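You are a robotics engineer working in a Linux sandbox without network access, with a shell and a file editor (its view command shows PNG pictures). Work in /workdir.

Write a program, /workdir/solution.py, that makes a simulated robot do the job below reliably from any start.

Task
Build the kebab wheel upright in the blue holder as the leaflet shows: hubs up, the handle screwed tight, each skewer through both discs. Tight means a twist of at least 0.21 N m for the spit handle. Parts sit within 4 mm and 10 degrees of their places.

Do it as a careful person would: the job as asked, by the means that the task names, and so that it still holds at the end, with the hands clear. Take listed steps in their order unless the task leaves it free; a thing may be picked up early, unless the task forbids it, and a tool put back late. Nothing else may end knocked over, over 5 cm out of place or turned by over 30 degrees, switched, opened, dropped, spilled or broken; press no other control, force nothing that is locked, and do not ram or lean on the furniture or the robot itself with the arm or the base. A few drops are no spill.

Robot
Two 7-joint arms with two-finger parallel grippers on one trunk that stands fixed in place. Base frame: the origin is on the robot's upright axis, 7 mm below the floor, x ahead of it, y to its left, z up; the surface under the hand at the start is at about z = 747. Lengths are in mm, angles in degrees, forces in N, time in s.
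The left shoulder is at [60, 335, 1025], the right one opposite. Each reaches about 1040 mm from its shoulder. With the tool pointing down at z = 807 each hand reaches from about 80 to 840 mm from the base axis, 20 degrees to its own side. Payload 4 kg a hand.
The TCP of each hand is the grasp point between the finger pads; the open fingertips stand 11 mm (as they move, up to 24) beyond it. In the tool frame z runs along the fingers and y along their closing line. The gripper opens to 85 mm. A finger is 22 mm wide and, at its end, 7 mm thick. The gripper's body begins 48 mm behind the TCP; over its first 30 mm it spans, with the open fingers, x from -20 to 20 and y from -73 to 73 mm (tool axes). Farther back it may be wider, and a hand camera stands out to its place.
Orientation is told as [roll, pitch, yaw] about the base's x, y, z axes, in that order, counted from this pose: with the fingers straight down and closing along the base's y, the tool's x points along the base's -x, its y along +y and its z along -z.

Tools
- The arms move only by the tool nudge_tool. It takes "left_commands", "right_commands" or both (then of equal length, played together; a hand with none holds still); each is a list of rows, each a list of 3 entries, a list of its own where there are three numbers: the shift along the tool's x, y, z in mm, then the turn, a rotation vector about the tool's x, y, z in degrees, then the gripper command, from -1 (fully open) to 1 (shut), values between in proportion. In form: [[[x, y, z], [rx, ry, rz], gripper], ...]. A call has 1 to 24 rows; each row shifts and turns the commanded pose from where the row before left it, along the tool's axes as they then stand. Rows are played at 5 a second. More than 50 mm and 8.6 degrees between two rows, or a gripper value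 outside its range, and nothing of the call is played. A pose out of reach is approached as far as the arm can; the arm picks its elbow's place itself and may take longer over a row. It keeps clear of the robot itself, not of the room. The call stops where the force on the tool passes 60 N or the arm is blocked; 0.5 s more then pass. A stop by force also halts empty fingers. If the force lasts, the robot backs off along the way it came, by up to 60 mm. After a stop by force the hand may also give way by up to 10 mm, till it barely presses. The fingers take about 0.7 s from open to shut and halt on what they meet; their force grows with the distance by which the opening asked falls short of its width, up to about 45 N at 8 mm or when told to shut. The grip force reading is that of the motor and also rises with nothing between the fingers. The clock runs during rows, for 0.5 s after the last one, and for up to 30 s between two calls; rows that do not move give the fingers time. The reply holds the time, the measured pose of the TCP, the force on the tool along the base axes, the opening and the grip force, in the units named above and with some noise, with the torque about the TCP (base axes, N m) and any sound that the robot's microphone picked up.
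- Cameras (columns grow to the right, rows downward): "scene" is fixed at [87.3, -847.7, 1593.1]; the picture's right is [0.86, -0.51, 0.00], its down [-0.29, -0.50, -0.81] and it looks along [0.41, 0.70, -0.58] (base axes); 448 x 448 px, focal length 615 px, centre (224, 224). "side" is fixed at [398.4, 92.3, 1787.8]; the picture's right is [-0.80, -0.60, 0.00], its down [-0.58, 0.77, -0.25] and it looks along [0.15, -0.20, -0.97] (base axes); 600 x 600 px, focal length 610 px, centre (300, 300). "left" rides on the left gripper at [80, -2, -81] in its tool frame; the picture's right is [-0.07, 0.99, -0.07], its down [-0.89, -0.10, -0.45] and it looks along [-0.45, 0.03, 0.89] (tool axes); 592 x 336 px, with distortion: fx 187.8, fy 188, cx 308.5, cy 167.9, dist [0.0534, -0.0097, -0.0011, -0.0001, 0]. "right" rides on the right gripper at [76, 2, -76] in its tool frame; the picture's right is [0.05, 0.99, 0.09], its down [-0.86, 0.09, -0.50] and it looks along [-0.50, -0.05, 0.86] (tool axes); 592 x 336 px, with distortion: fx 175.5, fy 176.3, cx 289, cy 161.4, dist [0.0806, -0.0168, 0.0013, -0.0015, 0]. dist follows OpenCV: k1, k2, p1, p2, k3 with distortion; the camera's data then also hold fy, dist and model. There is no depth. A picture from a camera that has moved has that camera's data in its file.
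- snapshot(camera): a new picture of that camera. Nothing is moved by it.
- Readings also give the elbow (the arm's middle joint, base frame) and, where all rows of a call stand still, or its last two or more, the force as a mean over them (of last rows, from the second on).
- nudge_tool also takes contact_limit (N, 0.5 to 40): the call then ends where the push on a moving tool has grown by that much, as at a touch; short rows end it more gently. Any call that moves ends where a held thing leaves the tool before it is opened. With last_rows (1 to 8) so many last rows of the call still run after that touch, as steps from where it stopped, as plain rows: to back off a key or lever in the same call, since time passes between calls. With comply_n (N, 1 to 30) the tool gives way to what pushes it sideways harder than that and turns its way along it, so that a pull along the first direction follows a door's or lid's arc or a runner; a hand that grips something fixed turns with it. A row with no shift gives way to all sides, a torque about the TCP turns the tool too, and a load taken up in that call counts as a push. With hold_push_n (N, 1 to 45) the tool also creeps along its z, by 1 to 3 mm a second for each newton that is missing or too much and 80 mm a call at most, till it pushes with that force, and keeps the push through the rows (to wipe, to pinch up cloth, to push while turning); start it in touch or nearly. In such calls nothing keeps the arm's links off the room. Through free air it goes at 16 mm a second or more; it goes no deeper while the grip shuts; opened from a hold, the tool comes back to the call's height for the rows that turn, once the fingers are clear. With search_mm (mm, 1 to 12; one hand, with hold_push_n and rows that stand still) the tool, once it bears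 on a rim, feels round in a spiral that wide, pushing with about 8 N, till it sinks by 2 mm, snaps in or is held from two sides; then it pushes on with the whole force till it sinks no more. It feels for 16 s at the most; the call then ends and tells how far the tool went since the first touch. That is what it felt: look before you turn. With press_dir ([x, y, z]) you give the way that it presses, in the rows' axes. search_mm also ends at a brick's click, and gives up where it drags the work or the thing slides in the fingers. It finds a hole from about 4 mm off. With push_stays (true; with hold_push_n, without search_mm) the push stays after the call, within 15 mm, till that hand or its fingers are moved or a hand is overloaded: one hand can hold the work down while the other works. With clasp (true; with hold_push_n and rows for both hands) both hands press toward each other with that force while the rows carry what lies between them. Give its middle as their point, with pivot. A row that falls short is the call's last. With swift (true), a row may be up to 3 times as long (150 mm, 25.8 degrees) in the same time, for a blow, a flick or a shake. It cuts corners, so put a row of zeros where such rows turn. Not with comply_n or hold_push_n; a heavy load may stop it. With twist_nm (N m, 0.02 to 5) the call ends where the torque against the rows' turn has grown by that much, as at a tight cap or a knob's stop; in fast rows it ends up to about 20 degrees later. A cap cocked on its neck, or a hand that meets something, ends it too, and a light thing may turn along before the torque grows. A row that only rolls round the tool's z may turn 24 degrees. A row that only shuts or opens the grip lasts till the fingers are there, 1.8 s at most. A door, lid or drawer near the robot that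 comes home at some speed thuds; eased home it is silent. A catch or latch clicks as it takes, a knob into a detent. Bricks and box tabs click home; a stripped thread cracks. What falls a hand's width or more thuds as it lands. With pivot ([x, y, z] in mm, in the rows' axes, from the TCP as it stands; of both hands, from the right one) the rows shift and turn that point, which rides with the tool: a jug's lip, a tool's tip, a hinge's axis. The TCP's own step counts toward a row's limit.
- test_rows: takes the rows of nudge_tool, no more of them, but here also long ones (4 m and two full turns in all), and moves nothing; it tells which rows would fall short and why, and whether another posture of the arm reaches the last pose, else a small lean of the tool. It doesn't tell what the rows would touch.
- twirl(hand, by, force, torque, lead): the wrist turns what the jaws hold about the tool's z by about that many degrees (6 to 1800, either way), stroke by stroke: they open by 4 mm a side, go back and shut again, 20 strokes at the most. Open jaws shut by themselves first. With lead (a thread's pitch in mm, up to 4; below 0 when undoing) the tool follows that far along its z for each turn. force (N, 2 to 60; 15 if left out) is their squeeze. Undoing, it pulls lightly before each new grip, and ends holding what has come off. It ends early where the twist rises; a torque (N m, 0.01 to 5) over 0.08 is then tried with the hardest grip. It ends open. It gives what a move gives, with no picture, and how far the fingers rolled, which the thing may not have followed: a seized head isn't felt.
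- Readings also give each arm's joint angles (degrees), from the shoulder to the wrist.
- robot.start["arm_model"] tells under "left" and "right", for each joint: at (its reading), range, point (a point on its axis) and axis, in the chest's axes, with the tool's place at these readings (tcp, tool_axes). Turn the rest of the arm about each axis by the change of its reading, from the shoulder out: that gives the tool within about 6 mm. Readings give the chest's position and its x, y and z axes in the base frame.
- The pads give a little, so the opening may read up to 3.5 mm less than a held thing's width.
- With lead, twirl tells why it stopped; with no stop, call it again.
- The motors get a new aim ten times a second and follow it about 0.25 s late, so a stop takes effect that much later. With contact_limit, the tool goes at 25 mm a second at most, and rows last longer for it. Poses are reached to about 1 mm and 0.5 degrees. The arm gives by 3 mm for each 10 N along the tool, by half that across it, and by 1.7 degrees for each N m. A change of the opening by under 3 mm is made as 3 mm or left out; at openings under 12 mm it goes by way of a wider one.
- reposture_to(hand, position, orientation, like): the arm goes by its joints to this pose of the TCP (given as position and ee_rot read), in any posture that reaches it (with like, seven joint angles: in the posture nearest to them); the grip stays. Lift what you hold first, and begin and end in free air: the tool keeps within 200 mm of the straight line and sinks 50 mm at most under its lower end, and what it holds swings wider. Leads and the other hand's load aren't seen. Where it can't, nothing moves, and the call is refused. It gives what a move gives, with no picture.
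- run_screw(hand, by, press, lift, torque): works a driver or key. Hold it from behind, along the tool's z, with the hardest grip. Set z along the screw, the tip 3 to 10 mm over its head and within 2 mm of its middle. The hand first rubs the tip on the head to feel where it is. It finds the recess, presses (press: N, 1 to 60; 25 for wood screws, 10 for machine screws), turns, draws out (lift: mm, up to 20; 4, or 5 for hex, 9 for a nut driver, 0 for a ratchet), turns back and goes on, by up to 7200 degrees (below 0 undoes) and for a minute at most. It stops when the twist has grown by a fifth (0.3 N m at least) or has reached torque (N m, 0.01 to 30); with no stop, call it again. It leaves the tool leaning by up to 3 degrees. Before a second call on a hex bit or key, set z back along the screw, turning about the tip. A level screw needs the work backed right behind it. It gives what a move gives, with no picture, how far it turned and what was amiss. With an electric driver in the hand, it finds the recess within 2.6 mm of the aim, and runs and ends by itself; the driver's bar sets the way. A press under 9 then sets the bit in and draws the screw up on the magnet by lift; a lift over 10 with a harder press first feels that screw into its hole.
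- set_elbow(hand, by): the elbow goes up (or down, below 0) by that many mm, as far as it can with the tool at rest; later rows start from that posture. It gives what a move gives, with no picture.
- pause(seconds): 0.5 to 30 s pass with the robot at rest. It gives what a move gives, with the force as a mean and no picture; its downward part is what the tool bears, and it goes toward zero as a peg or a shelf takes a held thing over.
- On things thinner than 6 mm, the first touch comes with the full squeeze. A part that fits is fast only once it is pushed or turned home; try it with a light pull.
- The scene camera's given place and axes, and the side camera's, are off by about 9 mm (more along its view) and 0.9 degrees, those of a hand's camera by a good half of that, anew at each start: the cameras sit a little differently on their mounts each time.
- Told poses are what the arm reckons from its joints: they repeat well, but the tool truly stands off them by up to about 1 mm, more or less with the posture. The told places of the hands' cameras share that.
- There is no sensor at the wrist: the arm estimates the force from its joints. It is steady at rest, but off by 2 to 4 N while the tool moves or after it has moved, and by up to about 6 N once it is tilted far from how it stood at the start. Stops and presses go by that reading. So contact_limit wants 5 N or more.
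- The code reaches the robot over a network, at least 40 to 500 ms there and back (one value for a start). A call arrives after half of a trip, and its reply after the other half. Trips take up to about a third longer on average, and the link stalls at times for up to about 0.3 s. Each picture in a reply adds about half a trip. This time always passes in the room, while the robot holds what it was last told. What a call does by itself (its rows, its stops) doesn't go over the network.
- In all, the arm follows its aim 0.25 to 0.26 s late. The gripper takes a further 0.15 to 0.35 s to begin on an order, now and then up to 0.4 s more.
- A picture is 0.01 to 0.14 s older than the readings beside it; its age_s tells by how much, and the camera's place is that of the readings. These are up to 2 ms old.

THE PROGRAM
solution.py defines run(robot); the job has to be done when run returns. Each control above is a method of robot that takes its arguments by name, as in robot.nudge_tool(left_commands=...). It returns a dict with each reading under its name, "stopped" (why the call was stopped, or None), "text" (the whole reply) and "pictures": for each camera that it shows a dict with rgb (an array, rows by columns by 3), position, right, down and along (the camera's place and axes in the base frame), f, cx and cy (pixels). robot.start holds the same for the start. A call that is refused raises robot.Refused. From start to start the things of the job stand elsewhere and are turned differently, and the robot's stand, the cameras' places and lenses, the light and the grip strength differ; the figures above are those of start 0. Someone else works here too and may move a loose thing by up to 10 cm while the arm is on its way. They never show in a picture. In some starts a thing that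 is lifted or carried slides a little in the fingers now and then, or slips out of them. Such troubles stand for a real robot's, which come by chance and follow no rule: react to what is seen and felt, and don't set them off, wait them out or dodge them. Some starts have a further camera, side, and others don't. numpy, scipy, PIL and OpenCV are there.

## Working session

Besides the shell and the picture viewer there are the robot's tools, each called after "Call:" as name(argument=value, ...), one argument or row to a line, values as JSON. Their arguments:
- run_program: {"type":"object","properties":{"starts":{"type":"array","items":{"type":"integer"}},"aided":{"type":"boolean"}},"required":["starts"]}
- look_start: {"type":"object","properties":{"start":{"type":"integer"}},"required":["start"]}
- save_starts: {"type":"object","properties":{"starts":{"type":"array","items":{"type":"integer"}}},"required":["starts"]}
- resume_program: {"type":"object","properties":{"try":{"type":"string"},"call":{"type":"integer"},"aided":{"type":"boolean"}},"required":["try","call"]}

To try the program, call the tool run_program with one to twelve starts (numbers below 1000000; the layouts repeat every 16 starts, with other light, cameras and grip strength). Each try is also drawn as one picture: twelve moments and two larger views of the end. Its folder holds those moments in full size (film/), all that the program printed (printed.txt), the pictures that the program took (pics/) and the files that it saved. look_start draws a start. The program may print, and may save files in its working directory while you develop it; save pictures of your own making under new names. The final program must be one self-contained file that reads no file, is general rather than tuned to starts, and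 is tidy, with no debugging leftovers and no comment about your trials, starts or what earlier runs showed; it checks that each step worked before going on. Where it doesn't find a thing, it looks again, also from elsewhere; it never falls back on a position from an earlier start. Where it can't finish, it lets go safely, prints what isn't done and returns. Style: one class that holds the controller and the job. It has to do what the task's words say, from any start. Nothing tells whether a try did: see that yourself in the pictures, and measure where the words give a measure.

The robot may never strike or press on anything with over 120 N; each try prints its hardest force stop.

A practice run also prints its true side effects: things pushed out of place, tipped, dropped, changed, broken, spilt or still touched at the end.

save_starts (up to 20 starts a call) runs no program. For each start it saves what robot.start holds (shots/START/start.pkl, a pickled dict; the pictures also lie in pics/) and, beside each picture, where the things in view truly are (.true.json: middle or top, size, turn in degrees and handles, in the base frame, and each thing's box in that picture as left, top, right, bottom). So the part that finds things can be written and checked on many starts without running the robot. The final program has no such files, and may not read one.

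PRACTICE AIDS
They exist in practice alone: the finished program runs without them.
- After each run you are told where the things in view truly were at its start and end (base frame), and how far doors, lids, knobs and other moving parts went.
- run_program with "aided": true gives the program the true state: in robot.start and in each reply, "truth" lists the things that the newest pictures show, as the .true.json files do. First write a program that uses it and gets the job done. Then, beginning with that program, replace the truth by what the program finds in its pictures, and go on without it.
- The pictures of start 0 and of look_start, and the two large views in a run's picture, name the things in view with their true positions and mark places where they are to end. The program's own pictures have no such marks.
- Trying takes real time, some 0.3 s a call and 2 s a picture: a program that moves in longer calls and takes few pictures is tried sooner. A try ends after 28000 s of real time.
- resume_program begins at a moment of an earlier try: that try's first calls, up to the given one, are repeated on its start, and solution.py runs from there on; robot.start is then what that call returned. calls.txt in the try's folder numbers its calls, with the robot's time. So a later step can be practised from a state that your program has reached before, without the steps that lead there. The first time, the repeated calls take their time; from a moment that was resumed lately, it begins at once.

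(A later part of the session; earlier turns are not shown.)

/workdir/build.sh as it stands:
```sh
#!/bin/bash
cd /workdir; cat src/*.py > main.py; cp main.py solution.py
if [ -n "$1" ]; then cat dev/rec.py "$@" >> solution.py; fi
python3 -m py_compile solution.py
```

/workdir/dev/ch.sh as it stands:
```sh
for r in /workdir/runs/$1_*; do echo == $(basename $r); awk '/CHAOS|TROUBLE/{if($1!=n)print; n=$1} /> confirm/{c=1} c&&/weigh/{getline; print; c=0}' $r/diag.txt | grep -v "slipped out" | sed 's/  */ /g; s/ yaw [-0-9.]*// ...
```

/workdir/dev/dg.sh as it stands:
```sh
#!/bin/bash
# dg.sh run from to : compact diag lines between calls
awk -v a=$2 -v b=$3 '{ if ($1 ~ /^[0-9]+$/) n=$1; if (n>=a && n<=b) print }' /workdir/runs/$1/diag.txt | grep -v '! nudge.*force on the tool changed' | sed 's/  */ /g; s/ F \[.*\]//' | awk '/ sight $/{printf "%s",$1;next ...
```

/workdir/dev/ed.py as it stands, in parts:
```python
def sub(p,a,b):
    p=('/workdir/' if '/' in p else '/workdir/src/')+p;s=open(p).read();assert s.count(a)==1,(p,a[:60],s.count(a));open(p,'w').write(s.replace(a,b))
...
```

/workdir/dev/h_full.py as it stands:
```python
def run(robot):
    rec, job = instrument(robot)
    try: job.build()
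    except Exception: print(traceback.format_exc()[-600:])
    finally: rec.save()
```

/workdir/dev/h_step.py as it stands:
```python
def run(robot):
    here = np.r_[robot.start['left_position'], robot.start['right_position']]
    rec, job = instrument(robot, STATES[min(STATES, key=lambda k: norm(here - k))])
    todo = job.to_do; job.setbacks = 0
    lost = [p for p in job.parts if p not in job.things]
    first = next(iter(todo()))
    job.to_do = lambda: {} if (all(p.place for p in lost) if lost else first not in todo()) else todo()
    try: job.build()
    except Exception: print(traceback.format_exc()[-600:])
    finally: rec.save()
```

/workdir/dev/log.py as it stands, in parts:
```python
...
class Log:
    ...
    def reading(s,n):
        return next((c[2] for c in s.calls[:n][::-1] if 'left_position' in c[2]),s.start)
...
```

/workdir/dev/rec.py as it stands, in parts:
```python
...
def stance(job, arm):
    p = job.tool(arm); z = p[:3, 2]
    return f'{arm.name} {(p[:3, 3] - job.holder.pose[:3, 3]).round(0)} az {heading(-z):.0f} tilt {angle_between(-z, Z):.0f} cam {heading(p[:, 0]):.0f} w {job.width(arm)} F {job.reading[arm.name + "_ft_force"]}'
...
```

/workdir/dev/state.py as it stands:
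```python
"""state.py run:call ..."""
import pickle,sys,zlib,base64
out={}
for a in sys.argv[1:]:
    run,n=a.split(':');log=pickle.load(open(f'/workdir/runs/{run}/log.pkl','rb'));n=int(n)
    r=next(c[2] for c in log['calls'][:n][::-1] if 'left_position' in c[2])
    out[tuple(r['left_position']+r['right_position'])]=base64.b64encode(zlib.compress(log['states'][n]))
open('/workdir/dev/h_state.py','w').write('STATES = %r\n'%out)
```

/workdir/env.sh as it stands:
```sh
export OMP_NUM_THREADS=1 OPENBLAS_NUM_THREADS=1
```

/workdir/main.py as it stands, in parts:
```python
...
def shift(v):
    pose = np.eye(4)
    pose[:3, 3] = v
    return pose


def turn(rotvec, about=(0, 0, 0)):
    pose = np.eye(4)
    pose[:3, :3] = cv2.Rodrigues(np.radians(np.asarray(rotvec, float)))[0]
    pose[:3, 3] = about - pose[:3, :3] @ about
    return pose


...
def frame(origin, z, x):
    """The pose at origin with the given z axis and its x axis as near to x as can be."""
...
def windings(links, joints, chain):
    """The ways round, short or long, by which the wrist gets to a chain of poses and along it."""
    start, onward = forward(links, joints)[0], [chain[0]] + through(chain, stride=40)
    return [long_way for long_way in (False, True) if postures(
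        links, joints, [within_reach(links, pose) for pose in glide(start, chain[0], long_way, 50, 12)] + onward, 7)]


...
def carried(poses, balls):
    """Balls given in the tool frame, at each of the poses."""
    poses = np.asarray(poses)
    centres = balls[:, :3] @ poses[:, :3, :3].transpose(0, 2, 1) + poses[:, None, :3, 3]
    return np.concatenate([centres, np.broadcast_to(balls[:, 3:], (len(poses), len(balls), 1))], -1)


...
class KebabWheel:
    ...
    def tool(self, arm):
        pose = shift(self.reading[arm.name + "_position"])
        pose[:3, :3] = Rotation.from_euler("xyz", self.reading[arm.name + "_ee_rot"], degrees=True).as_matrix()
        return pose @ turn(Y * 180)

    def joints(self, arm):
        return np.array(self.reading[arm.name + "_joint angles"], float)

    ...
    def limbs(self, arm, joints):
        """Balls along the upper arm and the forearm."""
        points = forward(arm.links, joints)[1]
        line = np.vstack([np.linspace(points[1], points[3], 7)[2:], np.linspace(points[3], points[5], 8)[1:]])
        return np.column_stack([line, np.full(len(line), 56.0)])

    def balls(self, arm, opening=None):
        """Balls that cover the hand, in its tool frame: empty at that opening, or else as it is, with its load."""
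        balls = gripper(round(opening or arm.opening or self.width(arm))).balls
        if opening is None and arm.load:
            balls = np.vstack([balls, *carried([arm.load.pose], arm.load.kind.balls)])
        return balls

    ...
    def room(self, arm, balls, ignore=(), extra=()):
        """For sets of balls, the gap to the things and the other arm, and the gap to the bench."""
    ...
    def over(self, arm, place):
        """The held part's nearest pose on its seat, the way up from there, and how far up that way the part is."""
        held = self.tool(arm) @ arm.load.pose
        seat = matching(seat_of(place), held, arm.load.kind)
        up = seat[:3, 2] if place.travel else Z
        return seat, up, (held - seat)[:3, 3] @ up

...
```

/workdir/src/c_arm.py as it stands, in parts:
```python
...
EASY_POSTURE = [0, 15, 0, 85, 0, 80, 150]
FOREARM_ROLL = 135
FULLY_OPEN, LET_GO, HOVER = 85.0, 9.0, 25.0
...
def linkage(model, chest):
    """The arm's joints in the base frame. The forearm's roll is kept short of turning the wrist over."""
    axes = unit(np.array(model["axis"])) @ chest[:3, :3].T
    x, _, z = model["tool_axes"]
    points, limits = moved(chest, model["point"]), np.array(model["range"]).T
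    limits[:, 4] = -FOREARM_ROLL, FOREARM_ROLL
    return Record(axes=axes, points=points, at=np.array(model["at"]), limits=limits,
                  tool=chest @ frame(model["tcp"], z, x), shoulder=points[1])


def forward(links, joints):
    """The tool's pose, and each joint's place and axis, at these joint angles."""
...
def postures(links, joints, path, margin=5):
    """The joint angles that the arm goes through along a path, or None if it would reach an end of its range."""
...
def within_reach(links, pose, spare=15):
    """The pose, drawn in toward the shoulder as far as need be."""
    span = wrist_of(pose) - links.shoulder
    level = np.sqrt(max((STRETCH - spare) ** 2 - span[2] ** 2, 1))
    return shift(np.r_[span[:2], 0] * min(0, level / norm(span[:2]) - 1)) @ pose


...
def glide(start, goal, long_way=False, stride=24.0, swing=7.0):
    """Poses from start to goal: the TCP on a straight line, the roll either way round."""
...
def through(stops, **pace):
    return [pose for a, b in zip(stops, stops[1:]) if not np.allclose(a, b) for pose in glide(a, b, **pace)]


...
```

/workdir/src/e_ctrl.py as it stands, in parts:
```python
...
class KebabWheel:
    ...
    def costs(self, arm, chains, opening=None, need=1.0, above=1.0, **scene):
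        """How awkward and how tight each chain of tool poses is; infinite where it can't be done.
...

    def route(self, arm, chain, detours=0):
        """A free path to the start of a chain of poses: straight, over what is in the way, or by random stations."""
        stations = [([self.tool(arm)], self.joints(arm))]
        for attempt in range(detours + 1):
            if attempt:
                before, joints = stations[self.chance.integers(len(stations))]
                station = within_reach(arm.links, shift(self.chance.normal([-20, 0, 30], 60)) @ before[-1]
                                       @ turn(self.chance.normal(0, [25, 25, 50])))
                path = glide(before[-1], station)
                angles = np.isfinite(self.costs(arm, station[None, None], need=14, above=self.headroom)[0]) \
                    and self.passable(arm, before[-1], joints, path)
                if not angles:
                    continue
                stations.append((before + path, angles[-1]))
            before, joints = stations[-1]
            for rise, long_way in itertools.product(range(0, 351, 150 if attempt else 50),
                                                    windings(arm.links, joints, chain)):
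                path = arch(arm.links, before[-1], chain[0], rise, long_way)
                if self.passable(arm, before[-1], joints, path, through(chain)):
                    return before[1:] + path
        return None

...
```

```bash
cd /workdir; . ./env.sh; dev/dg.sh 033_start36 365 400 170 | sed 's/ yaw [-0-9.]*//' | head -40; python3 - <<'E'
exec(open('/workdir/dev/log.py').read())
L=Log('033_start36')
for n in range(384,392): print(n,L.calls[n-1][0],L.reading(n)['left_joint angles'],L.reading(n)['left_position'],L.reading(n)['right_position'])
job=L.job(391)
for arm in job.arms:
    print(stance(job,arm),job.joints(arm),job.room(arm,carried([job.tool(arm)],job.balls(arm))),job.room(arm,job.limbs(arm,job.joints(arm))[None]),windings(arm.links,job.joints(arm),[arm.home]))
print(job.arms[0].links.limits)
E
```

```text
 366 849 approach 6.33 left [ -12. -125. 224.] az 132 tilt 25 cam 134 w 24.8 phi 25
 367 849 measure 0.6 skewer [ 7.6 -149.3 91.3] tilt 0.9
 371 858 take 12.3 38.7
 371 858 > put
 375 881 watch right [-125. -44. 269.] az -173 tilt 20 cam 99 w 85.0
 375 881 > insert
377 0.64 skewer* [ 3.2 46. 298.5] tilt 0.5 
 0.66 disc [-0. -0.8 77.9] tilt 0.3 
 0.56 disc [ 0.3 -0.6 197. ] tilt 0.1
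381 0.67 skewer* [ 4. 44.8 282.1] tilt 0.5 
 0.65 disc [-0.1 -0.6 78.1] tilt 0.5 
 0.55 disc [ 0.1 -0.5 197.2] tilt 0.1
 386 899 lower -1.0 left [ 4. 53. 223.] az 90 tilt 26 cam 90 w 12.3
390 0.62 disc [-0. -0.4 78. ] tilt 0.1 
 0.48 disc [ 0.4 0.2 197. ] tilt 0.3 
 0.58 skewer [ 4. 44.9 139. ] tilt 0.3
 391 906 > stand_back
384 nudge_tool [-7.2, 62.1, -109.6, 56.4, -118.7, -98.2, 27.1] [562.6, 27.7, 1112.3] [432.9, -69.8, 1018.6]
385 nudge_tool [-13.2, 73.4, -105.1, 75.7, -113.2, -84.6, 21.9] [561.6, 27.6, 976.1] [432.9, -69.8, 1018.6]
386 nudge_tool [-13.3, 74.1, -105.6, 76.4, -112.3, -84.5, 21.5] [562.2, 27.7, 972.3] [432.9, -69.8, 1018.6]
387 nudge_tool [-13.3, 74.1, -105.6, 76.4, -112.3, -84.5, 21.5] [562.2, 27.7, 972.3] [432.9, -69.8, 1018.6]
388 nudge_tool [-14.7, 70.6, -107.5, 73.3, -115.6, -88.1, 23.6] [562.4, 47.0, 1013.0] [432.9, -69.8, 1018.6]
389 snapshot [-14.7, 70.6, -107.5, 73.3, -115.6, -88.1, 23.6] [562.4, 47.0, 1013.0] [432.9, -69.8, 1018.6]
390 snapshot [-14.7, 70.6, -107.5, 73.3, -115.6, -88.1, 23.6] [562.4, 47.0, 1013.0] [432.9, -69.8, 1018.6]
391 nudge_tool [-14.7, 70.6, -107.5, 73.2, -115.6, -88.1, 23.6] [562.4, 46.8, 1012.9] [470.2, -369.6, 1071.7]
left [  5.  73. 264.] az 90 tilt 26 cam 90 w 22.4 F [-0.3, -1.2, -0.1] [ -14.7   70.6 -107.5   73.2 -115.6  -88.1   23.6] (array([22.17]), array([236.54])) (array([26.]), array([267.59])) []
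right [ -88. -344.  322.] az -125 tilt 0 cam 145 w 85.0 F [0.4, 2.2, 0.7] [-27.1  16.1 -28.6  84.9   7.5  80.7 143.1] (array([26.]), array([311.04])) (array([26.]), array([354.13])) [False]
[[-175. -126. -175.    2. -135. -117. -175.]
 [ 175.  126.  175.  145.  135.  117.  175.]]
```

```bash
cd /workdir; . ./env.sh; python3 - <<'E'
exec(open('/workdir/dev/log.py').read())
L=Log('033_start36')
for n in range(363,376):
    if 'left_commands' in L.calls[n-1][1]: print(n,len(L.calls[n-1][1]['left_commands']),L.reading(n)['left_joint angles'],L.reading(n)['left_position'],L.reading(n)['left_ee_rot'],L.reading(n)['left_elbow'])
import os
for run in sorted(os.listdir('/workdir/runs')):
    if run[:3] not in ('019','020','021','024','025','033'): continue
    L=Log(run);out=[]
    for h in ('left','right'):
        Q=np.array([c[2][h+'_joint angles'] for c in L.calls if 'left_position' in c[2]]);E=np.array([c[2][h+'_elbow'] for c in L.calls if 'left_position' in c[2]])
        out.append(f'{h[0]} j6min {Q[:,5].min():.0f} n<0 {(Q[:,5]<0).sum()} j5max {abs(Q[:,4]).max():.0f} j3max {abs(Q[:,2]).max():.0f} elbow {E[:,2].min():.0f}')
    print(run,*out,'repost',sum(c[0]=='reposture_to' for c in L.calls),sep=' | ')
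E
```

```text
363 16 [-21.3, 15.1, -20.6, 85.0, 5.2, 80.6, 145.6] [469.7, 370.0, 1072.3] [-0.2, -0.1, 34.9] [158.0, 374.8, 1432.1]
364 2 [-21.3, 15.2, -20.6, 85.0, 5.2, 80.6, 145.6] [469.8, 370.0, 1072.3] [-0.2, -0.1, 34.9] [158.0, 374.8, 1432.1]
365 24 [32.5, 22.8, 2.4, 81.5, -6.9, 60.0, -68.8] [520.1, 22.3, 1038.6] [16.6, 0.2, -139.0] [201.0, 247.0, 1413.0]
366 16 [55.7, 38.3, 21.9, 72.7, -22.2, 47.5, -163.5] [545.4, -150.9, 972.9] [-0.8, -25.1, -45.8] [212.9, 115.9, 1353.9]
368 4 [55.2, 40.1, 21.3, 72.7, -23.2, 45.3, -162.8] [551.2, -158.5, 955.7] [-1.1, -25.5, -45.7] [220.1, 108.9, 1344.8]
369 9 [54.5, 43.6, 20.4, 72.1, -24.4, 42.5, -162.0] [560.4, -167.6, 924.2] [-1.1, -25.5, -45.7] [233.9, 96.0, 1328.2]
370 2 [54.5, 43.5, 20.4, 72.1, -24.4, 42.5, -162.0] [560.3, -167.6, 924.4] [-1.0, -25.5, -45.7] [233.9, 96.0, 1328.2]
371 11 [55.2, 40.8, 22.9, 64.5, -22.3, 53.1, -165.1] [561.2, -168.5, 991.4] [-0.8, -25.1, -45.8] [223.0, 105.9, 1342.0]
372 24 [-2.8, 59.0, -81.9, 102.7, -27.8, -57.7, -118.9] [640.9, -128.1, 1148.7] [-70.4, -72.3, 35.4] [415.9, 359.0, 1247.0]
373 24 [8.5, 51.0, -101.8, 40.2, -119.6, -96.8, -20.3] [540.4, -74.8, 1214.7] [-18.4, -24.2, -38.7] [382.0, 295.0, 1293.9]
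374 11 [-5.9, 60.1, -109.9, 53.5, -118.5, -100.3, 27.7] [560.9, 27.6, 1131.9] [0.4, -25.1, -90.1] [419.2, 380.9, 1239.0]
019_start10 | l j6min 27 n<0 0 j5max 75 j3max 44 elbow 1199 | r j6min -29 n<0 13 j5max 94 j3max 71 elbow 1155 | repost | 1
019_start12 | l j6min 25 n<0 0 j5max 84 j3max 42 elbow 1171 | r j6min -2 n<0 2 j5max 74 j3max 52 elbow 1086 | repost | 0
019_start6 | l j6min -25 n<0 6 j5max 93 j3max 103 elbow 1075 | r j6min 30 n<0 0 j5max 130 j3max 67 elbow 1197 | repost | 3
019_start7 | l j6min 21 n<0 0 j5max 76 j3max 42 elbow 1185 | r j6min -45 n<0 14 j5max 74 j3max 83 elbow 1114 | repost | 1
019_start8 | l j6min 35 n<0 0 j5max 79 j3max 42 elbow 1237 | r j6min 17 n<0 0 j5max 83 j3max 63 elbow 1194 | repost | 1
019_start9 | l j6min -7 n<0 11 j5max 99 j3max 63 elbow 1192 | r j6min -16 n<0 14 j5max 82 j3max 102 elbow 1140 | repost | 4
020_start21 | l j6min 15 n<0 0 j5max 73 j3max 36 elbow 1237 | r j6min 11 n<0 0 j5max 84 j3max 110 elbow 1120 | repost | 1
020_start27 | l j6min 32 n<0 0 j5max 85 j3max 53 elbow 1184 | r j6min 7 n<0 0 j5max 69 j3max 42 elbow 1091 | repost | 1
020_start29 | l j6min 13 n<0 0 j5max 91 j3max 50 elbow 1211 | r j6min -98 n<0 12 j5max 82 j3max 60 elbow 1190 | repost | 1
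020_start30 | l j6min -18 n<0 6 j5max 89 j3max 40 elbow 1223 | r j6min 13 n<0 0 j5max 87 j3max 63 elbow 1169 | repost | 2
020_start31 | l j6min 29 n<0 0 j5max 74 j3max 43 elbow 1137 | r j6min 2 n<0 0 j5max 88 j3max 67 elbow 1156 | repost | 0
020_start35 | l j6min 25 n<0 0 j5max 86 j3max 37 elbow 1189 | r j6min 33 n<0 0 j5max 72 j3max 69 elbow 1192 | repost | 2
021_start0 | l j6min 36 n<0 0 j5max 61 j3max 147 elbow 1134 | r j6min 41 n<0 0 j5max 54 j3max 42 elbow 1181 | repost | 1
021_start12 | l j6min 6 n<0 0 j5max 97 j3max 58 elbow 1170 | r j6min 0 n<0 0 j5max 70 j3max 50 elbow 1085 | repost | 1
021_start2 | l j6min 29 n<0 0 j5max 78 j3max 45 elbow 1188 | r j6min -46 n<0 18 j5max 67 j3max 66 elbow 1169 | repost | 0
021_start27 | l j6min 27 n<0 0 j5max 67 j3max 53 elbow 1197 | r j6min 6 n<0 0 j5max 56 j3max 49 elbow 1092 | repost | 1
021_start4 | l j6min 31 n<0 0 j5max 99 j3max 37 elbow 1259 | r j6min 36 n<0 0 j5max 65 j3max 64 elbow 1209 | repost | 1
021_start9 | l j6min 29 n<0 0 j5max 92 j3max 56 elbow 1193 | r j6min 37 n<0 0 j5max 74 j3max 56 elbow 1187 | repost | 1
024_start1 | l j6min -2 n<0 2 j5max 65 j3max 80 elbow 1178 | r j6min 40 n<0 0 j5max 54 j3max 36 elbow 1195 | repost | 1
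024_start13 | l j6min 42 n<0 0 j5max 83 j3max 32 elbow 1209 | r j6min -79 n<0 14 j5max 89 j3max 74 elbow 1160 | repost | 1
024_start15 | l j6min 29 n<0 0 j5max 67 j3max 43 elbow 1223 | r j6min -13 n<0 22 j5max 82 j3max 104 elbow 1144 | repost | 2
024_start3 | l j6min 42 n<0 0 j5max 148 j3max 143 elbow 1102 | r j6min 15 n<0 0 j5max 65 j3max 148 elbow 1187 | repost | 4
024_start6 | l j6min 47 n<0 0 j5max 73 j3max 103 elbow 1180 | r j6min 36 n<0 0 j5max 65 j3max 67 elbow 1176 | repost | 1
024_start8 | l j6min 9 n<0 0 j5max 79 j3max 39 elbow 1237 | r j6min -107 n<0 12 j5max 68 j3max 64 elbow 1106 | repost | 1
025_start0 | l j6min 30 n<0 0 j5max 80 j3max 51 elbow 1168 | r j6min 30 n<0 0 j5max 83 j3max 38 elbow 1181 | repost | 2
025_start10 | l j6min 31 n<0 0 j5max 68 j3max 34 elbow 1201 | r j6min -55 n<0 18 j5max 88 j3max 69 elbow 1154 | repost | 1
025_start11 | l j6min 27 n<0 0 j5max 88 j3max 64 elbow 1167 | r j6min -38 n<0 23 j5max 84 j3max 98 elbow 1191 | repost | 2
025_start2 | l j6min 25 n<0 0 j5max 80 j3max 43 elbow 1158 | r j6min -45 n<0 19 j5max 76 j3max 69 elbow 1170 | repost | 1
025_start5 | l j6min 4 n<0 0 j5max 82 j3max 148 elbow 1212 | r j6min -30 n<0 10 j5max 112 j3max 148 elbow 1132 | repost | 8
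025_start7 | l j6min 12 n<0 0 j5max 89 j3max 90 elbow 948 | r j6min -1 n<0 2 j5max 81 j3max 81 elbow 1121 | repost | 1
033_start36 | l j6min -101 n<0 14 j5max 120 j3max 110 elbow 1146 | r j6min 33 n<0 0 j5max 61 j3max 75 elbow 1207 | repost | 1
033_start37 | l j6min 6 n<0 0 j5max 68 j3max 49 elbow 1202 | r j6min -36 n<0 10 j5max 74 j3max 58 elbow 1136 | repost | 2
033_start38 | l j6min 23 n<0 0 j5max 87 j3max 64 elbow 1142 | r j6min 26 n<0 0 j5max 68 j3max 102 elbow 1215 | repost | 1
033_start39 | l j6min 26 n<0 0 j5max 83 j3max 62 elbow 1216 | r j6min 0 n<0 0 j5max 111 j3max 55 elbow 1134 | repost | 3
033_start40 | l j6min 38 n<0 0 j5max 74 j3max 77 elbow 1191 | r j6min -26 n<0 105 j5max 70 j3max 80 elbow 1188 | repost | 3
033_start43 | l j6min 39 n<0 0 j5max 84 j3max 38 elbow 1202 | r j6min -37 n<0 11 j5max 90 j3max 80 elbow 1191 | repost | 1
```

```bash
cd /workdir; . ./env.sh; cat > /tmp/e.py <<'E'
exec(open('/workdir/dev/ed.py').read())
sub('c_arm.py','FOREARM_ROLL = 135','FOREARM_ROLL, BACK_BEND = 135, 50')
sub('c_arm.py','''"""The arm's joints in the base frame. The forearm's roll is kept short of turning the wrist over."""''','''"""The arm's joints in the base frame, with their ranges kept short of turning the wrist over."""''')
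sub('c_arm.py','''    limits[:, 4] = -FOREARM_ROLL, FOREARM_ROLL
''','''    limits[:, 4] = -FOREARM_ROLL, FOREARM_ROLL
    limits[0, 5] = -BACK_BEND
''')
sub('e_ctrl.py','''    def route(self, arm, chain, detours=0):''','''    def wander(self, arm, start, joints):
        """A short random path: through the room, or by the joints toward an easy posture."""
        if self.chance.random() < 0.3:
            eased = joints + (EASY_POSTURE - joints) * self.chance.random(len(joints))
            return through([start] + [forward(arm.links, angles)[0] for angles in np.linspace(joints, eased, 7)[1:]])
        station = shift(self.chance.normal([-20, 0, 30], 60)) @ start @ turn(self.chance.normal(0, [25, 25, 50]))
        return glide(start, within_reach(arm.links, station))

    def route(self, arm, chain, detours=0):''')
sub('e_ctrl.py','''                station = within_reach(arm.links, shift(self.chance.normal([-20, 0, 30], 60)) @ before[-1]
                                       @ turn(self.chance.normal(0, [25, 25, 50])))
                path = glide(before[-1], station)
                angles = np.isfinite(self.costs(arm, station[None, None], need=14, above=self.headroom)[0]) \\
''','''                path = self.wander(arm, before[-1], joints)
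                angles = np.isfinite(self.costs(arm, np.array([path[-1:]]), need=14, above=self.headroom)[0]) \\
''')
E
python3 /tmp/e.py; ./build.sh; cat > dev/t18.py <<'E'
exec(open('/workdir/dev/log.py').read())
run,n=sys.argv[1].split(':');L=Log(run);job=L.job(int(n));arm=job.arms[int(sys.argv[2])];arm.links.limits[0,5]=-BACK_BEND
for k in range(10):
    job.setbacks=0;t=time.time();p=job.route(arm,[arm.home],80)
    print(round(time.time()-t,1),p and (len(p),postures(arm.links,job.joints(arm),p)[-1].round(),'zmax',max(q[2,3] for q in p).round(),'xmin',min(q[0,3] for q in p).round(),'ymin',min(q[1,3] for q in p).round(),'up',max(q[2,2] for q in p).round(2)))
E
python3 dev/t18.py 033_start36:391 0
```

```text
0.3 (64, array([-28.,  17., -31.,  85.,   8.,  81., 142.]), 'zmax', np.float64(1523.0), 'xmin', np.float64(470.0), 'ymin', np.float64(-155.0), 'up', np.float64(0.22))
1.8 None
0.3 (57, array([-45.,  23., -58.,  84.,  20.,  84., 132.]), 'zmax', np.float64(1413.0), 'xmin', np.float64(470.0), 'ymin', np.float64(-53.0), 'up', np.float64(0.29))
1.6 (105, array([-50.,  28., -71.,  84.,  27.,  87., 125.]), 'zmax', np.float64(1516.0), 'xmin', np.float64(211.0), 'ymin', np.float64(-193.0), 'up', np.float64(0.72))
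0.2 (58, array([-21.,  15., -21.,  85.,   5.,  81., 145.]), 'zmax', np.float64(1113.0), 'xmin', np.float64(470.0), 'ymin', np.float64(-11.0), 'up', np.float64(-0.27))
0.7 (59, array([-48.,  26., -66.,  84.,  24.,  86., 127.]), 'zmax', np.float64(1489.0), 'xmin', np.float64(470.0), 'ymin', np.float64(-251.0), 'up', np.float64(0.3))
0.3 (63, array([-47.,  25., -64.,  84.,  22.,  85., 129.]), 'zmax', np.float64(1396.0), 'xmin', np.float64(470.0), 'ymin', np.float64(-119.0), 'up', np.float64(0.31))
0.3 (63, array([  2.,  14.,  11.,  86.,  -3.,  81., 153.]), 'zmax', np.float64(1259.0), 'xmin', np.float64(470.0), 'ymin', np.float64(55.0), 'up', np.float64(0.11))
0.6 (92, array([-40.,  20., -49.,  84.,  15.,  83., 136.]), 'zmax', np.float64(1445.0), 'xmin', np.float64(470.0), 'ymin', np.float64(-200.0), 'up', np.float64(0.71))
2.0 None
```

```bash
cd /workdir; . ./env.sh; python3 dev/state.py 033_start36:391; sed -i 's/    todo = job.to_do; job.setbacks = 0/    todo = job.to_do; job.setbacks = 0\n    for arm in job.arms: arm.links.limits[0, 5] = -BACK_BEND/' dev/h_step.py; ./build.sh dev/h_state.py dev/h_step.py
```

```text
(no output)
```

Call:
resume_program(
  try="033_start36",
  call=391,
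)

```text
start 36: the program ran to its end; ended at 996 s after 34 calls; force stops 0; side effects: none; picture: runs/034_start36/film.png
truly, at the start (base frame, mm): spit rod middle [695.0, -135.0, 773.0], turned -1.0 degrees; skewer disc middle [382.0, 43.0, 758.0], turned -160.0 degrees; skewer disc middle [604.0, 189.0, 758.0], turned 32.0 degrees; spacer sleeve middle [704.0, 36.0, 807.0], turned -91.0 degrees; kebab skewer middle [515.0, -174.0, 840.0], turned -91.0 degrees; kebab skewer middle [565.0, -175.0, 840.0], turned -91.0 degrees; kebab skewer middle [515.0, -219.0, 840.0], turned -91.0 degrees; kebab skewer middle [565.0, -220.0, 840.0], turned -91.0 degrees; kebab skewer middle [514.0, -266.0, 840.0], turned -91.0 degrees; kebab skewer middle [564.0, -267.0, 840.0], turned -91.0 degrees; spit handle middle [557.0, 69.0, 763.0], turned -71.0 degrees; gas valve middle [466.0, -442.0, 781.0], turned -104.0 degrees; gas valve middle [580.0, -400.0, 781.0], turned -93.0 degrees; gas valve middle [493.0, -522.0, 781.0], turned -92.0 degrees; igniter cell middle [694.0, -409.0, 778.0], turned -91.0 degrees; gas valve middle [620.0, -518.0, 781.0], turned -140.0 degrees
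truly, at the end (base frame, mm): spit rod middle [558.0, -26.0, 865.0], turned 147.0 degrees; skewer disc middle [558.0, -26.0, 826.0], turned -154.0 degrees; skewer disc middle [558.0, -26.0, 945.0], turned 86.0 degrees; spacer sleeve middle [557.0, -26.0, 886.0], turned -125.0 degrees; kebab skewer middle [600.0, -7.0, 888.0], turned -119.0 degrees; kebab skewer middle [561.0, 19.0, 888.0], turned -134.0 degrees; kebab skewer middle [595.0, -52.0, 888.0], turned 45.0 degrees; kebab skewer middle [565.0, -220.0, 840.0], turned -91.0 degrees; kebab skewer middle [554.0, -72.0, 888.0], turned -15.0 degrees; kebab skewer middle [564.0, -267.0, 840.0], turned -91.0 degrees; spit handle middle [558.0, -26.0, 977.0], turned 69.0 degrees; gas valve middle [466.0, -442.0, 781.0], turned -104.0 degrees; gas valve middle [580.0, -400.0, 781.0], turned -93.0 degrees; gas valve middle [493.0, -522.0, 781.0], turned -92.0 degrees; gas valve middle [620.0, -518.0, 781.0], turned -140.0 degrees; igniter cell middle [694.0, -409.0, 778.0], turned -91.0 degrees
The wheel is built; its handle took 0.41 N m.
real s 79 cpu 14 MB 178
```

```bash
cd /workdir; . ./env.sh; ./build.sh dev/h_full.py
```

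```text
(no output)
```

Call:
run_program(
  starts=[41,42,44,48,49,50],
)

```text
start 41: the program ran to its end; ended at 1361 s after 516 calls; force stops 0; side effects: none; picture: runs/035_start41/film.png
truly, at the start (base frame, mm): spit rod middle [727.0, -175.0, 767.0], turned -6.0 degrees; skewer disc middle [446.0, 104.0, 752.0], turned 80.0 degrees; skewer disc middle [786.0, 216.0, 752.0], turned -134.0 degrees; spacer sleeve middle [749.0, -5.0, 800.0], turned -96.0 degrees; kebab skewer middle [544.0, -200.0, 834.0], turned -96.0 degrees; kebab skewer middle [594.0, -205.0, 834.0], turned -96.0 degrees; kebab skewer middle [540.0, -245.0, 833.0], turned -96.0 degrees; kebab skewer middle [590.0, -250.0, 833.0], turned -96.0 degrees; kebab skewer middle [536.0, -292.0, 833.0], turned -96.0 degrees; kebab skewer middle [586.0, -297.0, 833.0], turned -96.0 degrees; spit handle middle [668.0, -177.0, 756.0], turned -141.0 degrees; gas valve middle [478.0, -421.0, 774.0], turned -140.0 degrees; gas valve middle [510.0, -487.0, 774.0], turned -102.0 degrees; gas valve middle [643.0, -455.0, 774.0], turned -88.0 degrees; gas valve middle [591.0, -499.0, 774.0], turned -131.0 degrees; igniter cell middle [705.0, -448.0, 772.0], turned -96.0 degrees
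truly, at the end (base frame, mm): spit rod middle [598.0, -55.0, 858.0], turned 23.0 degrees; skewer disc middle [598.0, -56.0, 820.0], turned 142.0 degrees; skewer disc middle [598.0, -55.0, 939.0], turned -159.0 degrees; spacer sleeve middle [598.0, -55.0, 879.0], turned -114.0 degrees; kebab skewer middle [640.0, -37.0, 881.0], turned -119.0 degrees; kebab skewer middle [604.0, -9.0, 881.0], turned -104.0 degrees; kebab skewer middle [634.0, -86.0, 881.0], turned 46.0 degrees; kebab skewer middle [593.0, -101.0, 881.0], turned 30.0 degrees; kebab skewer middle [556.0, -71.0, 881.0], turned 1.0 degrees; kebab skewer middle [563.0, -27.0, 881.0], turned -164.0 degrees; spit handle middle [598.0, -55.0, 971.0], turned 59.0 degrees; gas valve middle [478.0, -421.0, 774.0], turned -140.0 degrees; gas valve middle [510.0, -487.0, 774.0], turned -102.0 degrees; gas valve middle [591.0, -499.0, 774.0], turned -131.0 degrees; gas valve middle [643.0, -455.0, 774.0], turned -88.0 degrees; igniter cell middle [705.0, -448.0, 772.0], turned -96.0 degrees
The wheel is built; its handle took 0.36 N m.
real s 1543 cpu 205 MB 464

start 42: the program ran to its end; ended at 1602 s after 618 calls; force stops 0; side effects: none; picture: runs/035_start42/film.png
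truly, at the start (base frame, mm): spit rod middle [784.0, 1.0, 772.0], turned 4.0 degrees; skewer disc middle [647.0, 296.0, 757.0], turned 127.0 degrees; skewer disc middle [514.0, 96.0, 757.0], turned 95.0 degrees; spacer sleeve middle [776.0, 172.0, 805.0], turned -86.0 degrees; kebab skewer middle [608.0, -56.0, 839.0], turned -86.0 degrees; kebab skewer middle [658.0, -52.0, 839.0], turned -86.0 degrees; kebab skewer middle [612.0, -101.0, 838.0], turned -86.0 degrees; kebab skewer middle [662.0, -97.0, 838.0], turned -86.0 degrees; kebab skewer middle [616.0, -148.0, 838.0], turned -86.0 degrees; kebab skewer middle [666.0, -144.0, 838.0], turned -86.0 degrees; spit handle middle [741.0, -185.0, 761.0], turned 46.0 degrees; gas valve middle [620.0, -341.0, 779.0], turned -107.0 degrees; gas valve middle [615.0, -390.0, 779.0], turned -64.0 degrees; gas valve middle [686.0, -262.0, 779.0], turned -130.0 degrees
truly, at the end (base frame, mm): spit rod middle [636.0, 96.0, 863.0], turned 34.0 degrees; skewer disc middle [636.0, 96.0, 944.0], turned 153.0 degrees; skewer disc middle [636.0, 96.0, 825.0], turned 93.0 degrees; spacer sleeve middle [636.0, 95.0, 884.0], turned -83.0 degrees; kebab skewer middle [675.0, 121.0, 886.0], turned -111.0 degrees; kebab skewer middle [594.0, 116.0, 886.0], turned -76.0 degrees; kebab skewer middle [633.0, 141.0, 886.0], turned -120.0 degrees; kebab skewer middle [597.0, 71.0, 886.0], turned -141.0 degrees; kebab skewer middle [677.0, 76.0, 886.0], turned -74.0 degrees; kebab skewer middle [639.0, 51.0, 886.0], turned -120.0 degrees; spit handle middle [636.0, 96.0, 976.0], turned 129.0 degrees; gas valve middle [615.0, -390.0, 779.0], turned -64.0 degrees; gas valve middle [620.0, -341.0, 779.0], turned -107.0 degrees; gas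 valve middle [686.0, -262.0, 779.0], turned -130.0 degrees; gas valve middle [723.0, -395.0, 779.0], turned -90.0 degrees; igniter module middle [801.0, -370.0, 784.0], turned -49.0 degrees
Setback: the spit handle slipped out of the fingers
The wheel is built; its handle took 0.25 N m.
real s 1766 cpu 262 MB 463

start 44: the program ran to its end; ended at 1498 s after 675 calls; force stops 0; side effects: none; picture: runs/035_start44/film.png
truly, at the start (base frame, mm): spit rod middle [785.0, -117.0, 756.0], turned -2.0 degrees; skewer disc middle [553.0, 276.0, 742.0], turned 69.0 degrees; skewer disc middle [700.0, 224.0, 742.0], turned 7.0 degrees; spacer sleeve middle [795.0, 54.0, 790.0], turned -92.0 degrees; kebab skewer middle [605.0, -154.0, 823.0], turned -92.0 degrees; kebab skewer middle [655.0, -156.0, 823.0], turned -92.0 degrees; kebab skewer middle [604.0, -199.0, 823.0], turned -92.0 degrees; kebab skewer middle [654.0, -201.0, 823.0], turned -92.0 degrees; kebab skewer middle [602.0, -246.0, 823.0], turned -92.0 degrees; kebab skewer middle [652.0, -248.0, 823.0], turned -92.0 degrees; spit handle middle [681.0, -118.0, 746.0], turned -20.0 degrees; gas valve middle [585.0, -372.0, 764.0], turned -140.0 degrees; gas valve middle [622.0, -456.0, 764.0], turned -50.0 degrees; gas valve middle [677.0, -357.0, 764.0], turned -90.0 degrees; gas valve middle [671.0, -496.0, 764.0], turned -40.0 degrees
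truly, at the end (base frame, mm): spit rod middle [648.0, -7.0, 848.0], turned 28.0 degrees; skewer disc middle [648.0, -7.0, 928.0], turned -153.0 degrees; skewer disc middle [648.0, -7.0, 810.0], turned 26.0 degrees; spacer sleeve middle [648.0, -6.0, 869.0], turned -102.0 degrees; kebab skewer middle [690.0, 14.0, 871.0], turned -104.0 degrees; kebab skewer middle [651.0, 39.0, 871.0], turned -89.0 degrees; kebab skewer middle [687.0, -33.0, 871.0], turned 32.0 degrees; kebab skewer middle [647.0, -53.0, 871.0], turned 0.0 degrees; kebab skewer middle [610.0, 18.0, 871.0], turned -44.0 degrees; kebab skewer middle [609.0, -27.0, 871.0], turned -150.0 degrees; spit handle middle [648.0, -7.0, 960.0], turned 87.0 degrees; gas valve middle [585.0, -372.0, 764.0], turned -140.0 degrees; gas valve middle [622.0, -456.0, 764.0], turned -50.0 degrees; gas valve middle [677.0, -357.0, 764.0], turned -90.0 degrees; gas valve middle [671.0, -496.0, 764.0], turned -40.0 degrees; igniter module middle [765.0, -456.0, 769.0], turned -87.0 degrees
Setback: the skewer disc is no longer where it was
The wheel is built; its handle took 0.33 N m.
real s 1776 cpu 255 MB 450

start 48: the program ran to its end; ended at 1404 s after 540 calls; force stops 0; side effects: none; picture: runs/035_start48/film.png
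truly, at the start (base frame, mm): spit rod middle [707.0, -84.0, 770.0], turned -1.0 degrees; skewer disc middle [414.0, 43.0, 755.0], turned 84.0 degrees; skewer disc middle [618.0, 257.0, 755.0], turned -114.0 degrees; spacer sleeve middle [714.0, 87.0, 804.0], turned -91.0 degrees; kebab skewer middle [527.0, -125.0, 837.0], turned -91.0 degrees; kebab skewer middle [577.0, -126.0, 837.0], turned -91.0 degrees; kebab skewer middle [528.0, -170.0, 837.0], turned -90.0 degrees; kebab skewer middle [578.0, -171.0, 837.0], turned -90.0 degrees; kebab skewer middle [527.0, -217.0, 837.0], turned -91.0 degrees; kebab skewer middle [577.0, -218.0, 837.0], turned -91.0 degrees; spit handle middle [766.0, 15.0, 760.0], turned -58.0 degrees; gas valve middle [483.0, -364.0, 778.0], turned -38.0 degrees; gas valve middle [615.0, -348.0, 778.0], turned -100.0 degrees; gas valve middle [471.0, -430.0, 778.0], turned -58.0 degrees; gas valve middle [562.0, -468.0, 778.0], turned -60.0 degrees; igniter cell middle [710.0, -358.0, 775.0], turned -91.0 degrees
truly, at the end (base frame, mm): spit rod middle [568.0, 23.0, 862.0], turned 147.0 degrees; skewer disc middle [568.0, 23.0, 823.0], turned 147.0 degrees; skewer disc middle [568.0, 23.0, 942.0], turned -93.0 degrees; spacer sleeve middle [568.0, 24.0, 883.0], turned -130.0 degrees; kebab skewer middle [608.0, 44.0, 885.0], turned -121.0 degrees; kebab skewer middle [571.0, 69.0, 885.0], turned -90.0 degrees; kebab skewer middle [528.0, 2.0, 885.0], turned -1.0 degrees; kebab skewer middle [531.0, 47.0, 885.0], turned -166.0 degrees; kebab skewer middle [607.0, -3.0, 885.0], turned -60.0 degrees; kebab skewer middle [567.0, -22.0, 885.0], turned -76.0 degrees; spit handle middle [568.0, 23.0, 974.0], turned 64.0 degrees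; gas valve middle [483.0, -364.0, 778.0], turned -38.0 degrees; gas valve middle [471.0, -430.0, 778.0], turned -58.0 degrees; gas valve middle [562.0, -468.0, 778.0], turned -60.0 degrees; gas valve middle [615.0, -348.0, 778.0], turned -100.0 degrees; igniter cell middle [710.0, -358.0, 775.0], turned -91.0 degrees
The wheel is built; its handle took 0.36 N m.
real s 1581 cpu 212 MB 448

start 49: the program ran to its end; ended at 1369 s after 530 calls; force stops 0; side effects: none; picture: runs/035_start49/film.png
truly, at the start (base frame, mm): spit rod middle [676.0, 0.0, 756.0], turned 0.0 degrees; skewer disc middle [424.0, 251.0, 741.0], turned -144.0 degrees; skewer disc middle [571.0, 256.0, 741.0], turned 65.0 degrees; spacer sleeve middle [680.0, 171.0, 789.0], turned -90.0 degrees; kebab skewer middle [497.0, -44.0, 822.0], turned -90.0 degrees; kebab skewer middle [547.0, -44.0, 822.0], turned -90.0 degrees; kebab skewer middle [497.0, -89.0, 822.0], turned -90.0 degrees; kebab skewer middle [547.0, -89.0, 822.0], turned -90.0 degrees; kebab skewer middle [498.0, -136.0, 822.0], turned -90.0 degrees; kebab skewer middle [548.0, -136.0, 822.0], turned -90.0 degrees; spit handle middle [465.0, 126.0, 745.0], turned 73.0 degrees; gas valve middle [510.0, -259.0, 763.0], turned -88.0 degrees; gas valve middle [531.0, -322.0, 763.0], turned -121.0 degrees; igniter cell middle [682.0, -274.0, 761.0], turned -90.0 degrees; gas valve middle [505.0, -399.0, 763.0], turned -127.0 degrees; gas valve middle [575.0, -387.0, 763.0], turned -75.0 degrees
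truly, at the end (base frame, mm): spit rod middle [535.0, 105.0, 847.0], turned 147.0 degrees; skewer disc middle [535.0, 105.0, 928.0], turned -94.0 degrees; skewer disc middle [535.0, 105.0, 809.0], turned 87.0 degrees; spacer sleeve middle [535.0, 105.0, 868.0], turned -108.0 degrees; kebab skewer middle [497.0, 129.0, 870.0], turned -16.0 degrees; kebab skewer middle [576.0, 125.0, 870.0], turned -46.0 degrees; kebab skewer middle [495.0, 85.0, 870.0], turned -2.0 degrees; kebab skewer middle [539.0, 150.0, 870.0], turned -16.0 degrees; kebab skewer middle [532.0, 60.0, 870.0], turned -77.0 degrees; kebab skewer middle [574.0, 79.0, 870.0], turned -136.0 degrees; spit handle middle [535.0, 105.0, 960.0], turned 120.0 degrees; gas valve middle [505.0, -399.0, 763.0], turned -127.0 degrees; gas valve middle [531.0, -322.0, 763.0], turned -121.0 degrees; gas valve middle [575.0, -387.0, 763.0], turned -75.0 degrees; gas valve middle [510.0, -259.0, 763.0], turned -88.0 degrees; igniter module middle [662.0, -370.0, 768.0], turned -49.0 degrees
The wheel is built; its handle took 0.29 N m.
real s 1571 cpu 211 MB 452

start 50: the program ran to its end; ended at 1504 s after 605 calls; force stops 0; side effects: none; picture: runs/035_start50/film.png
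truly, at the start (base frame, mm): spit rod middle [814.0, -134.0, 756.0], turned -4.0 degrees; skewer disc middle [554.0, 80.0, 742.0], turned -164.0 degrees; skewer disc middle [687.0, 265.0, 742.0], turned -51.0 degrees; spacer sleeve middle [830.0, 36.0, 790.0], turned -94.0 degrees; kebab skewer middle [633.0, -166.0, 823.0], turned -93.0 degrees; kebab skewer middle [683.0, -169.0, 823.0], turned -93.0 degrees; kebab skewer middle [631.0, -211.0, 823.0], turned -93.0 degrees; kebab skewer middle [680.0, -214.0, 823.0], turned -93.0 degrees; kebab skewer middle [628.0, -258.0, 823.0], turned -93.0 degrees; kebab skewer middle [678.0, -261.0, 823.0], turned -94.0 degrees; spit handle middle [586.0, -105.0, 746.0], turned 166.0 degrees; gas valve middle [626.0, -394.0, 764.0], turned -65.0 degrees; gas valve middle [621.0, -516.0, 764.0], turned -102.0 degrees; gas valve middle [749.0, -392.0, 764.0], turned -41.0 degrees
truly, at the end (base frame, mm): spit rod middle [681.0, -20.0, 848.0], turned 25.0 degrees; skewer disc middle [681.0, -20.0, 810.0], turned -155.0 degrees; skewer disc middle [681.0, -20.0, 928.0], turned -155.0 degrees; spacer sleeve middle [682.0, -20.0, 869.0], turned -109.0 degrees; kebab skewer middle [723.0, 0.0, 871.0], turned -104.0 degrees; kebab skewer middle [641.0, -39.0, 871.0], turned -91.0 degrees; kebab skewer middle [686.0, 27.0, 871.0], turned -90.0 degrees; kebab skewer middle [677.0, -65.0, 871.0], turned -136.0 degrees; kebab skewer middle [719.0, -47.0, 871.0], turned -76.0 degrees; kebab skewer middle [645.0, 7.0, 871.0], turned -150.0 degrees; spit handle middle [681.0, -20.0, 960.0], turned 69.0 degrees; gas valve middle [626.0, -394.0, 764.0], turned -65.0 degrees; gas valve middle [621.0, -516.0, 764.0], turned -102.0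 degrees; gas valve middle [702.0, -518.0, 764.0], turned -103.0 degrees; gas valve middle [749.0, -392.0, 764.0], turned -41.0 degrees; igniter module middle [757.0, -481.0, 769.0], turned -97.0 degrees
The wheel is built; its handle took 0.41 N m.
real s 1711 cpu 209 MB 464
```

```bash
cd /workdir; for s in 42 49; do grep "torque\|tighten\|grip_handle\|twist" runs/035_start$s/diag.txt | tail -62 | awk '{if($3=="torque") printf "%s ",$4; else {printf "\n%s\n", $0}}' | cut -c1-200 | tail -16; echo; echo ==; done; grep -h "heard" runs/03[35]_*/diag.txt | sed 's/.*heard/heard/' | sort | uniq -c
```

```text
 372   928  grip_handle 2.84 28.0 26.2
0.26 0.14 
 382   950  grip_handle 1.95 28.0 26.1
0.17 0.21 
 391   971  grip_handle 1.11 27.6 26.3
0.17 0.03 
 399   991  grip_handle 0.32 28.0 25.8
0.14 -0.06 
 408  1011  grip_handle 0.0 28.0 25.6

 409  1018  ! nudge_tool ['stopped in row 24 (left hand): the torque grew by the amount asked']
0.1 0.1 
 416  1030  grip_handle 0.0 27.6 25.8
0.39 0.41 0.43 0.46 
 420  1035  tighten 0.42 0.41
0.46 0.21 

==
 275   694  grip_handle 2.09 27.7 25.3
-0.03 -0.06 
 284   713  grip_handle 1.38 27.7 24.7
-0.01 -0.02 
 294   734  grip_handle 0.06 27.7 25.0
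-0.06 0.08 
 303   756  grip_handle 0.0 27.7 25.0
0.15 0.07 
 312   778  grip_handle 0.0 27.7 24.7

 313   780  ! nudge_tool ['stopped in row 4 (left hand): the torque grew by the amount asked']
-0.07 -0.06 
 319   788  grip_handle 0.0 27.7 24.7
0.28 0.32 0.31 0.16 0.26 0.18 0.25 0.16 0.26 0.25 0.23 0.3 0.3 0.27 
 333   807  tighten 0.28 0.27
0.27 -0.02 

==
      1 heard: thud', 'stopped in row 1 (left hand): the held thing left the tool']
      1 heard: thud', 'stopped in row 8 (left hand): the held thing left the tool']
```

View /workdir/runs/035_start42/film.png

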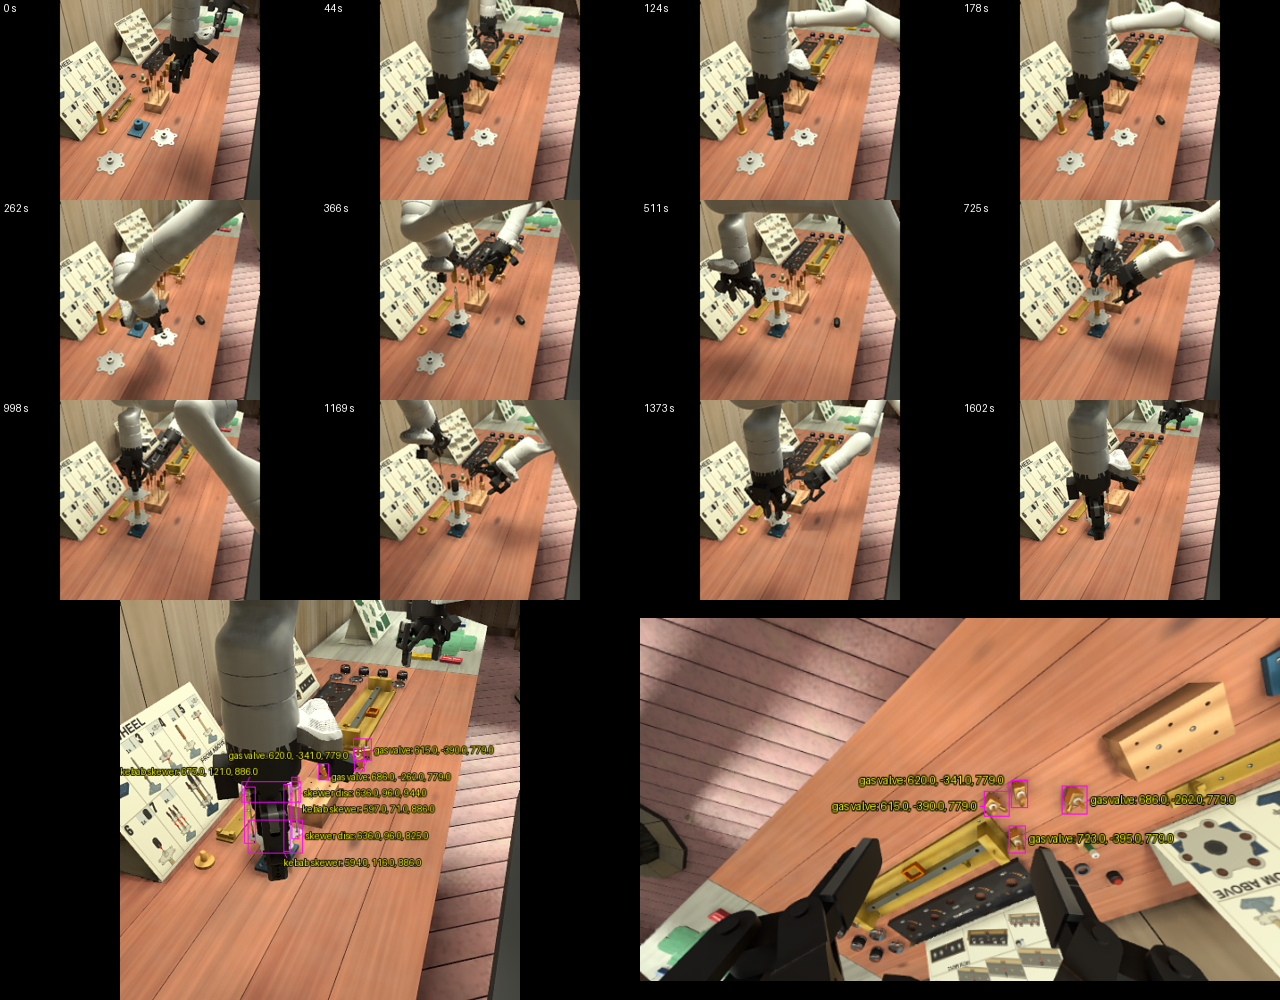

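```bash
cd /workdir; cat > dev/endpics.py <<'E'
import cv2,numpy as np,glob,sys
ims=[]
for d in sorted(glob.glob(f'/workdir/runs/{sys.argv[1]}_*')):
    fs=sorted(glob.glob(d+'/pics/*.png'),key=lambda f:int(f.split('/')[-1].split('_')[0]))
    for f in fs[-3:]:
        im=cv2.imread(f)[:,96:496].copy();cv2.putText(im,d.split('_')[-1],(5,20),0,0.6,(0,255,255),2);ims.append(im)
ims+=[np.zeros_like(ims[0])]*(-len(ims)%6)
cv2.imwrite('/workdir/view/a.png',cv2.resize(np.vstack([np.hstack(ims[i:i+6]) for i in range(0,len(ims),6)]),None,fx=0.8,fy=0.8,interpolation=cv2.INTER_AREA))
E
python3 dev/endpics.py 035; for r in runs/0{16,19,20,25,33,35}_*; do echo $(grep grip_handle $r/diag.txt | tail -1 | awk '{print $NF}') $(grep -o "took [0-9.]*" $r/printed.txt | cut -c6-); done | sort -n | tr '\n' ';'
```

```text
;21.8;22.8 0.37;22.9;23.1 0.36;23.7 0.33;23.8 0.33;24.1 0.32;24.5 0.29;24.7 0.29;25.6 0.36;25.8 0.25;26.4 0.36;26.9 0.22;27.7 0.36;28.2 0.34;28.4 0.41;29.7 0.38;29.9 0.36;30.0;30.0 0.34;30.6 0.36;35.8 0.36;36.8 0.24;38.8 0.40;38.8 0.44;38.9;39.5 0.36;39.7;40.2 0.43;40.2 0.44;42.0;42.4 1.14;42.6 0.35;44.5 0.39;44.6 0.31;
```

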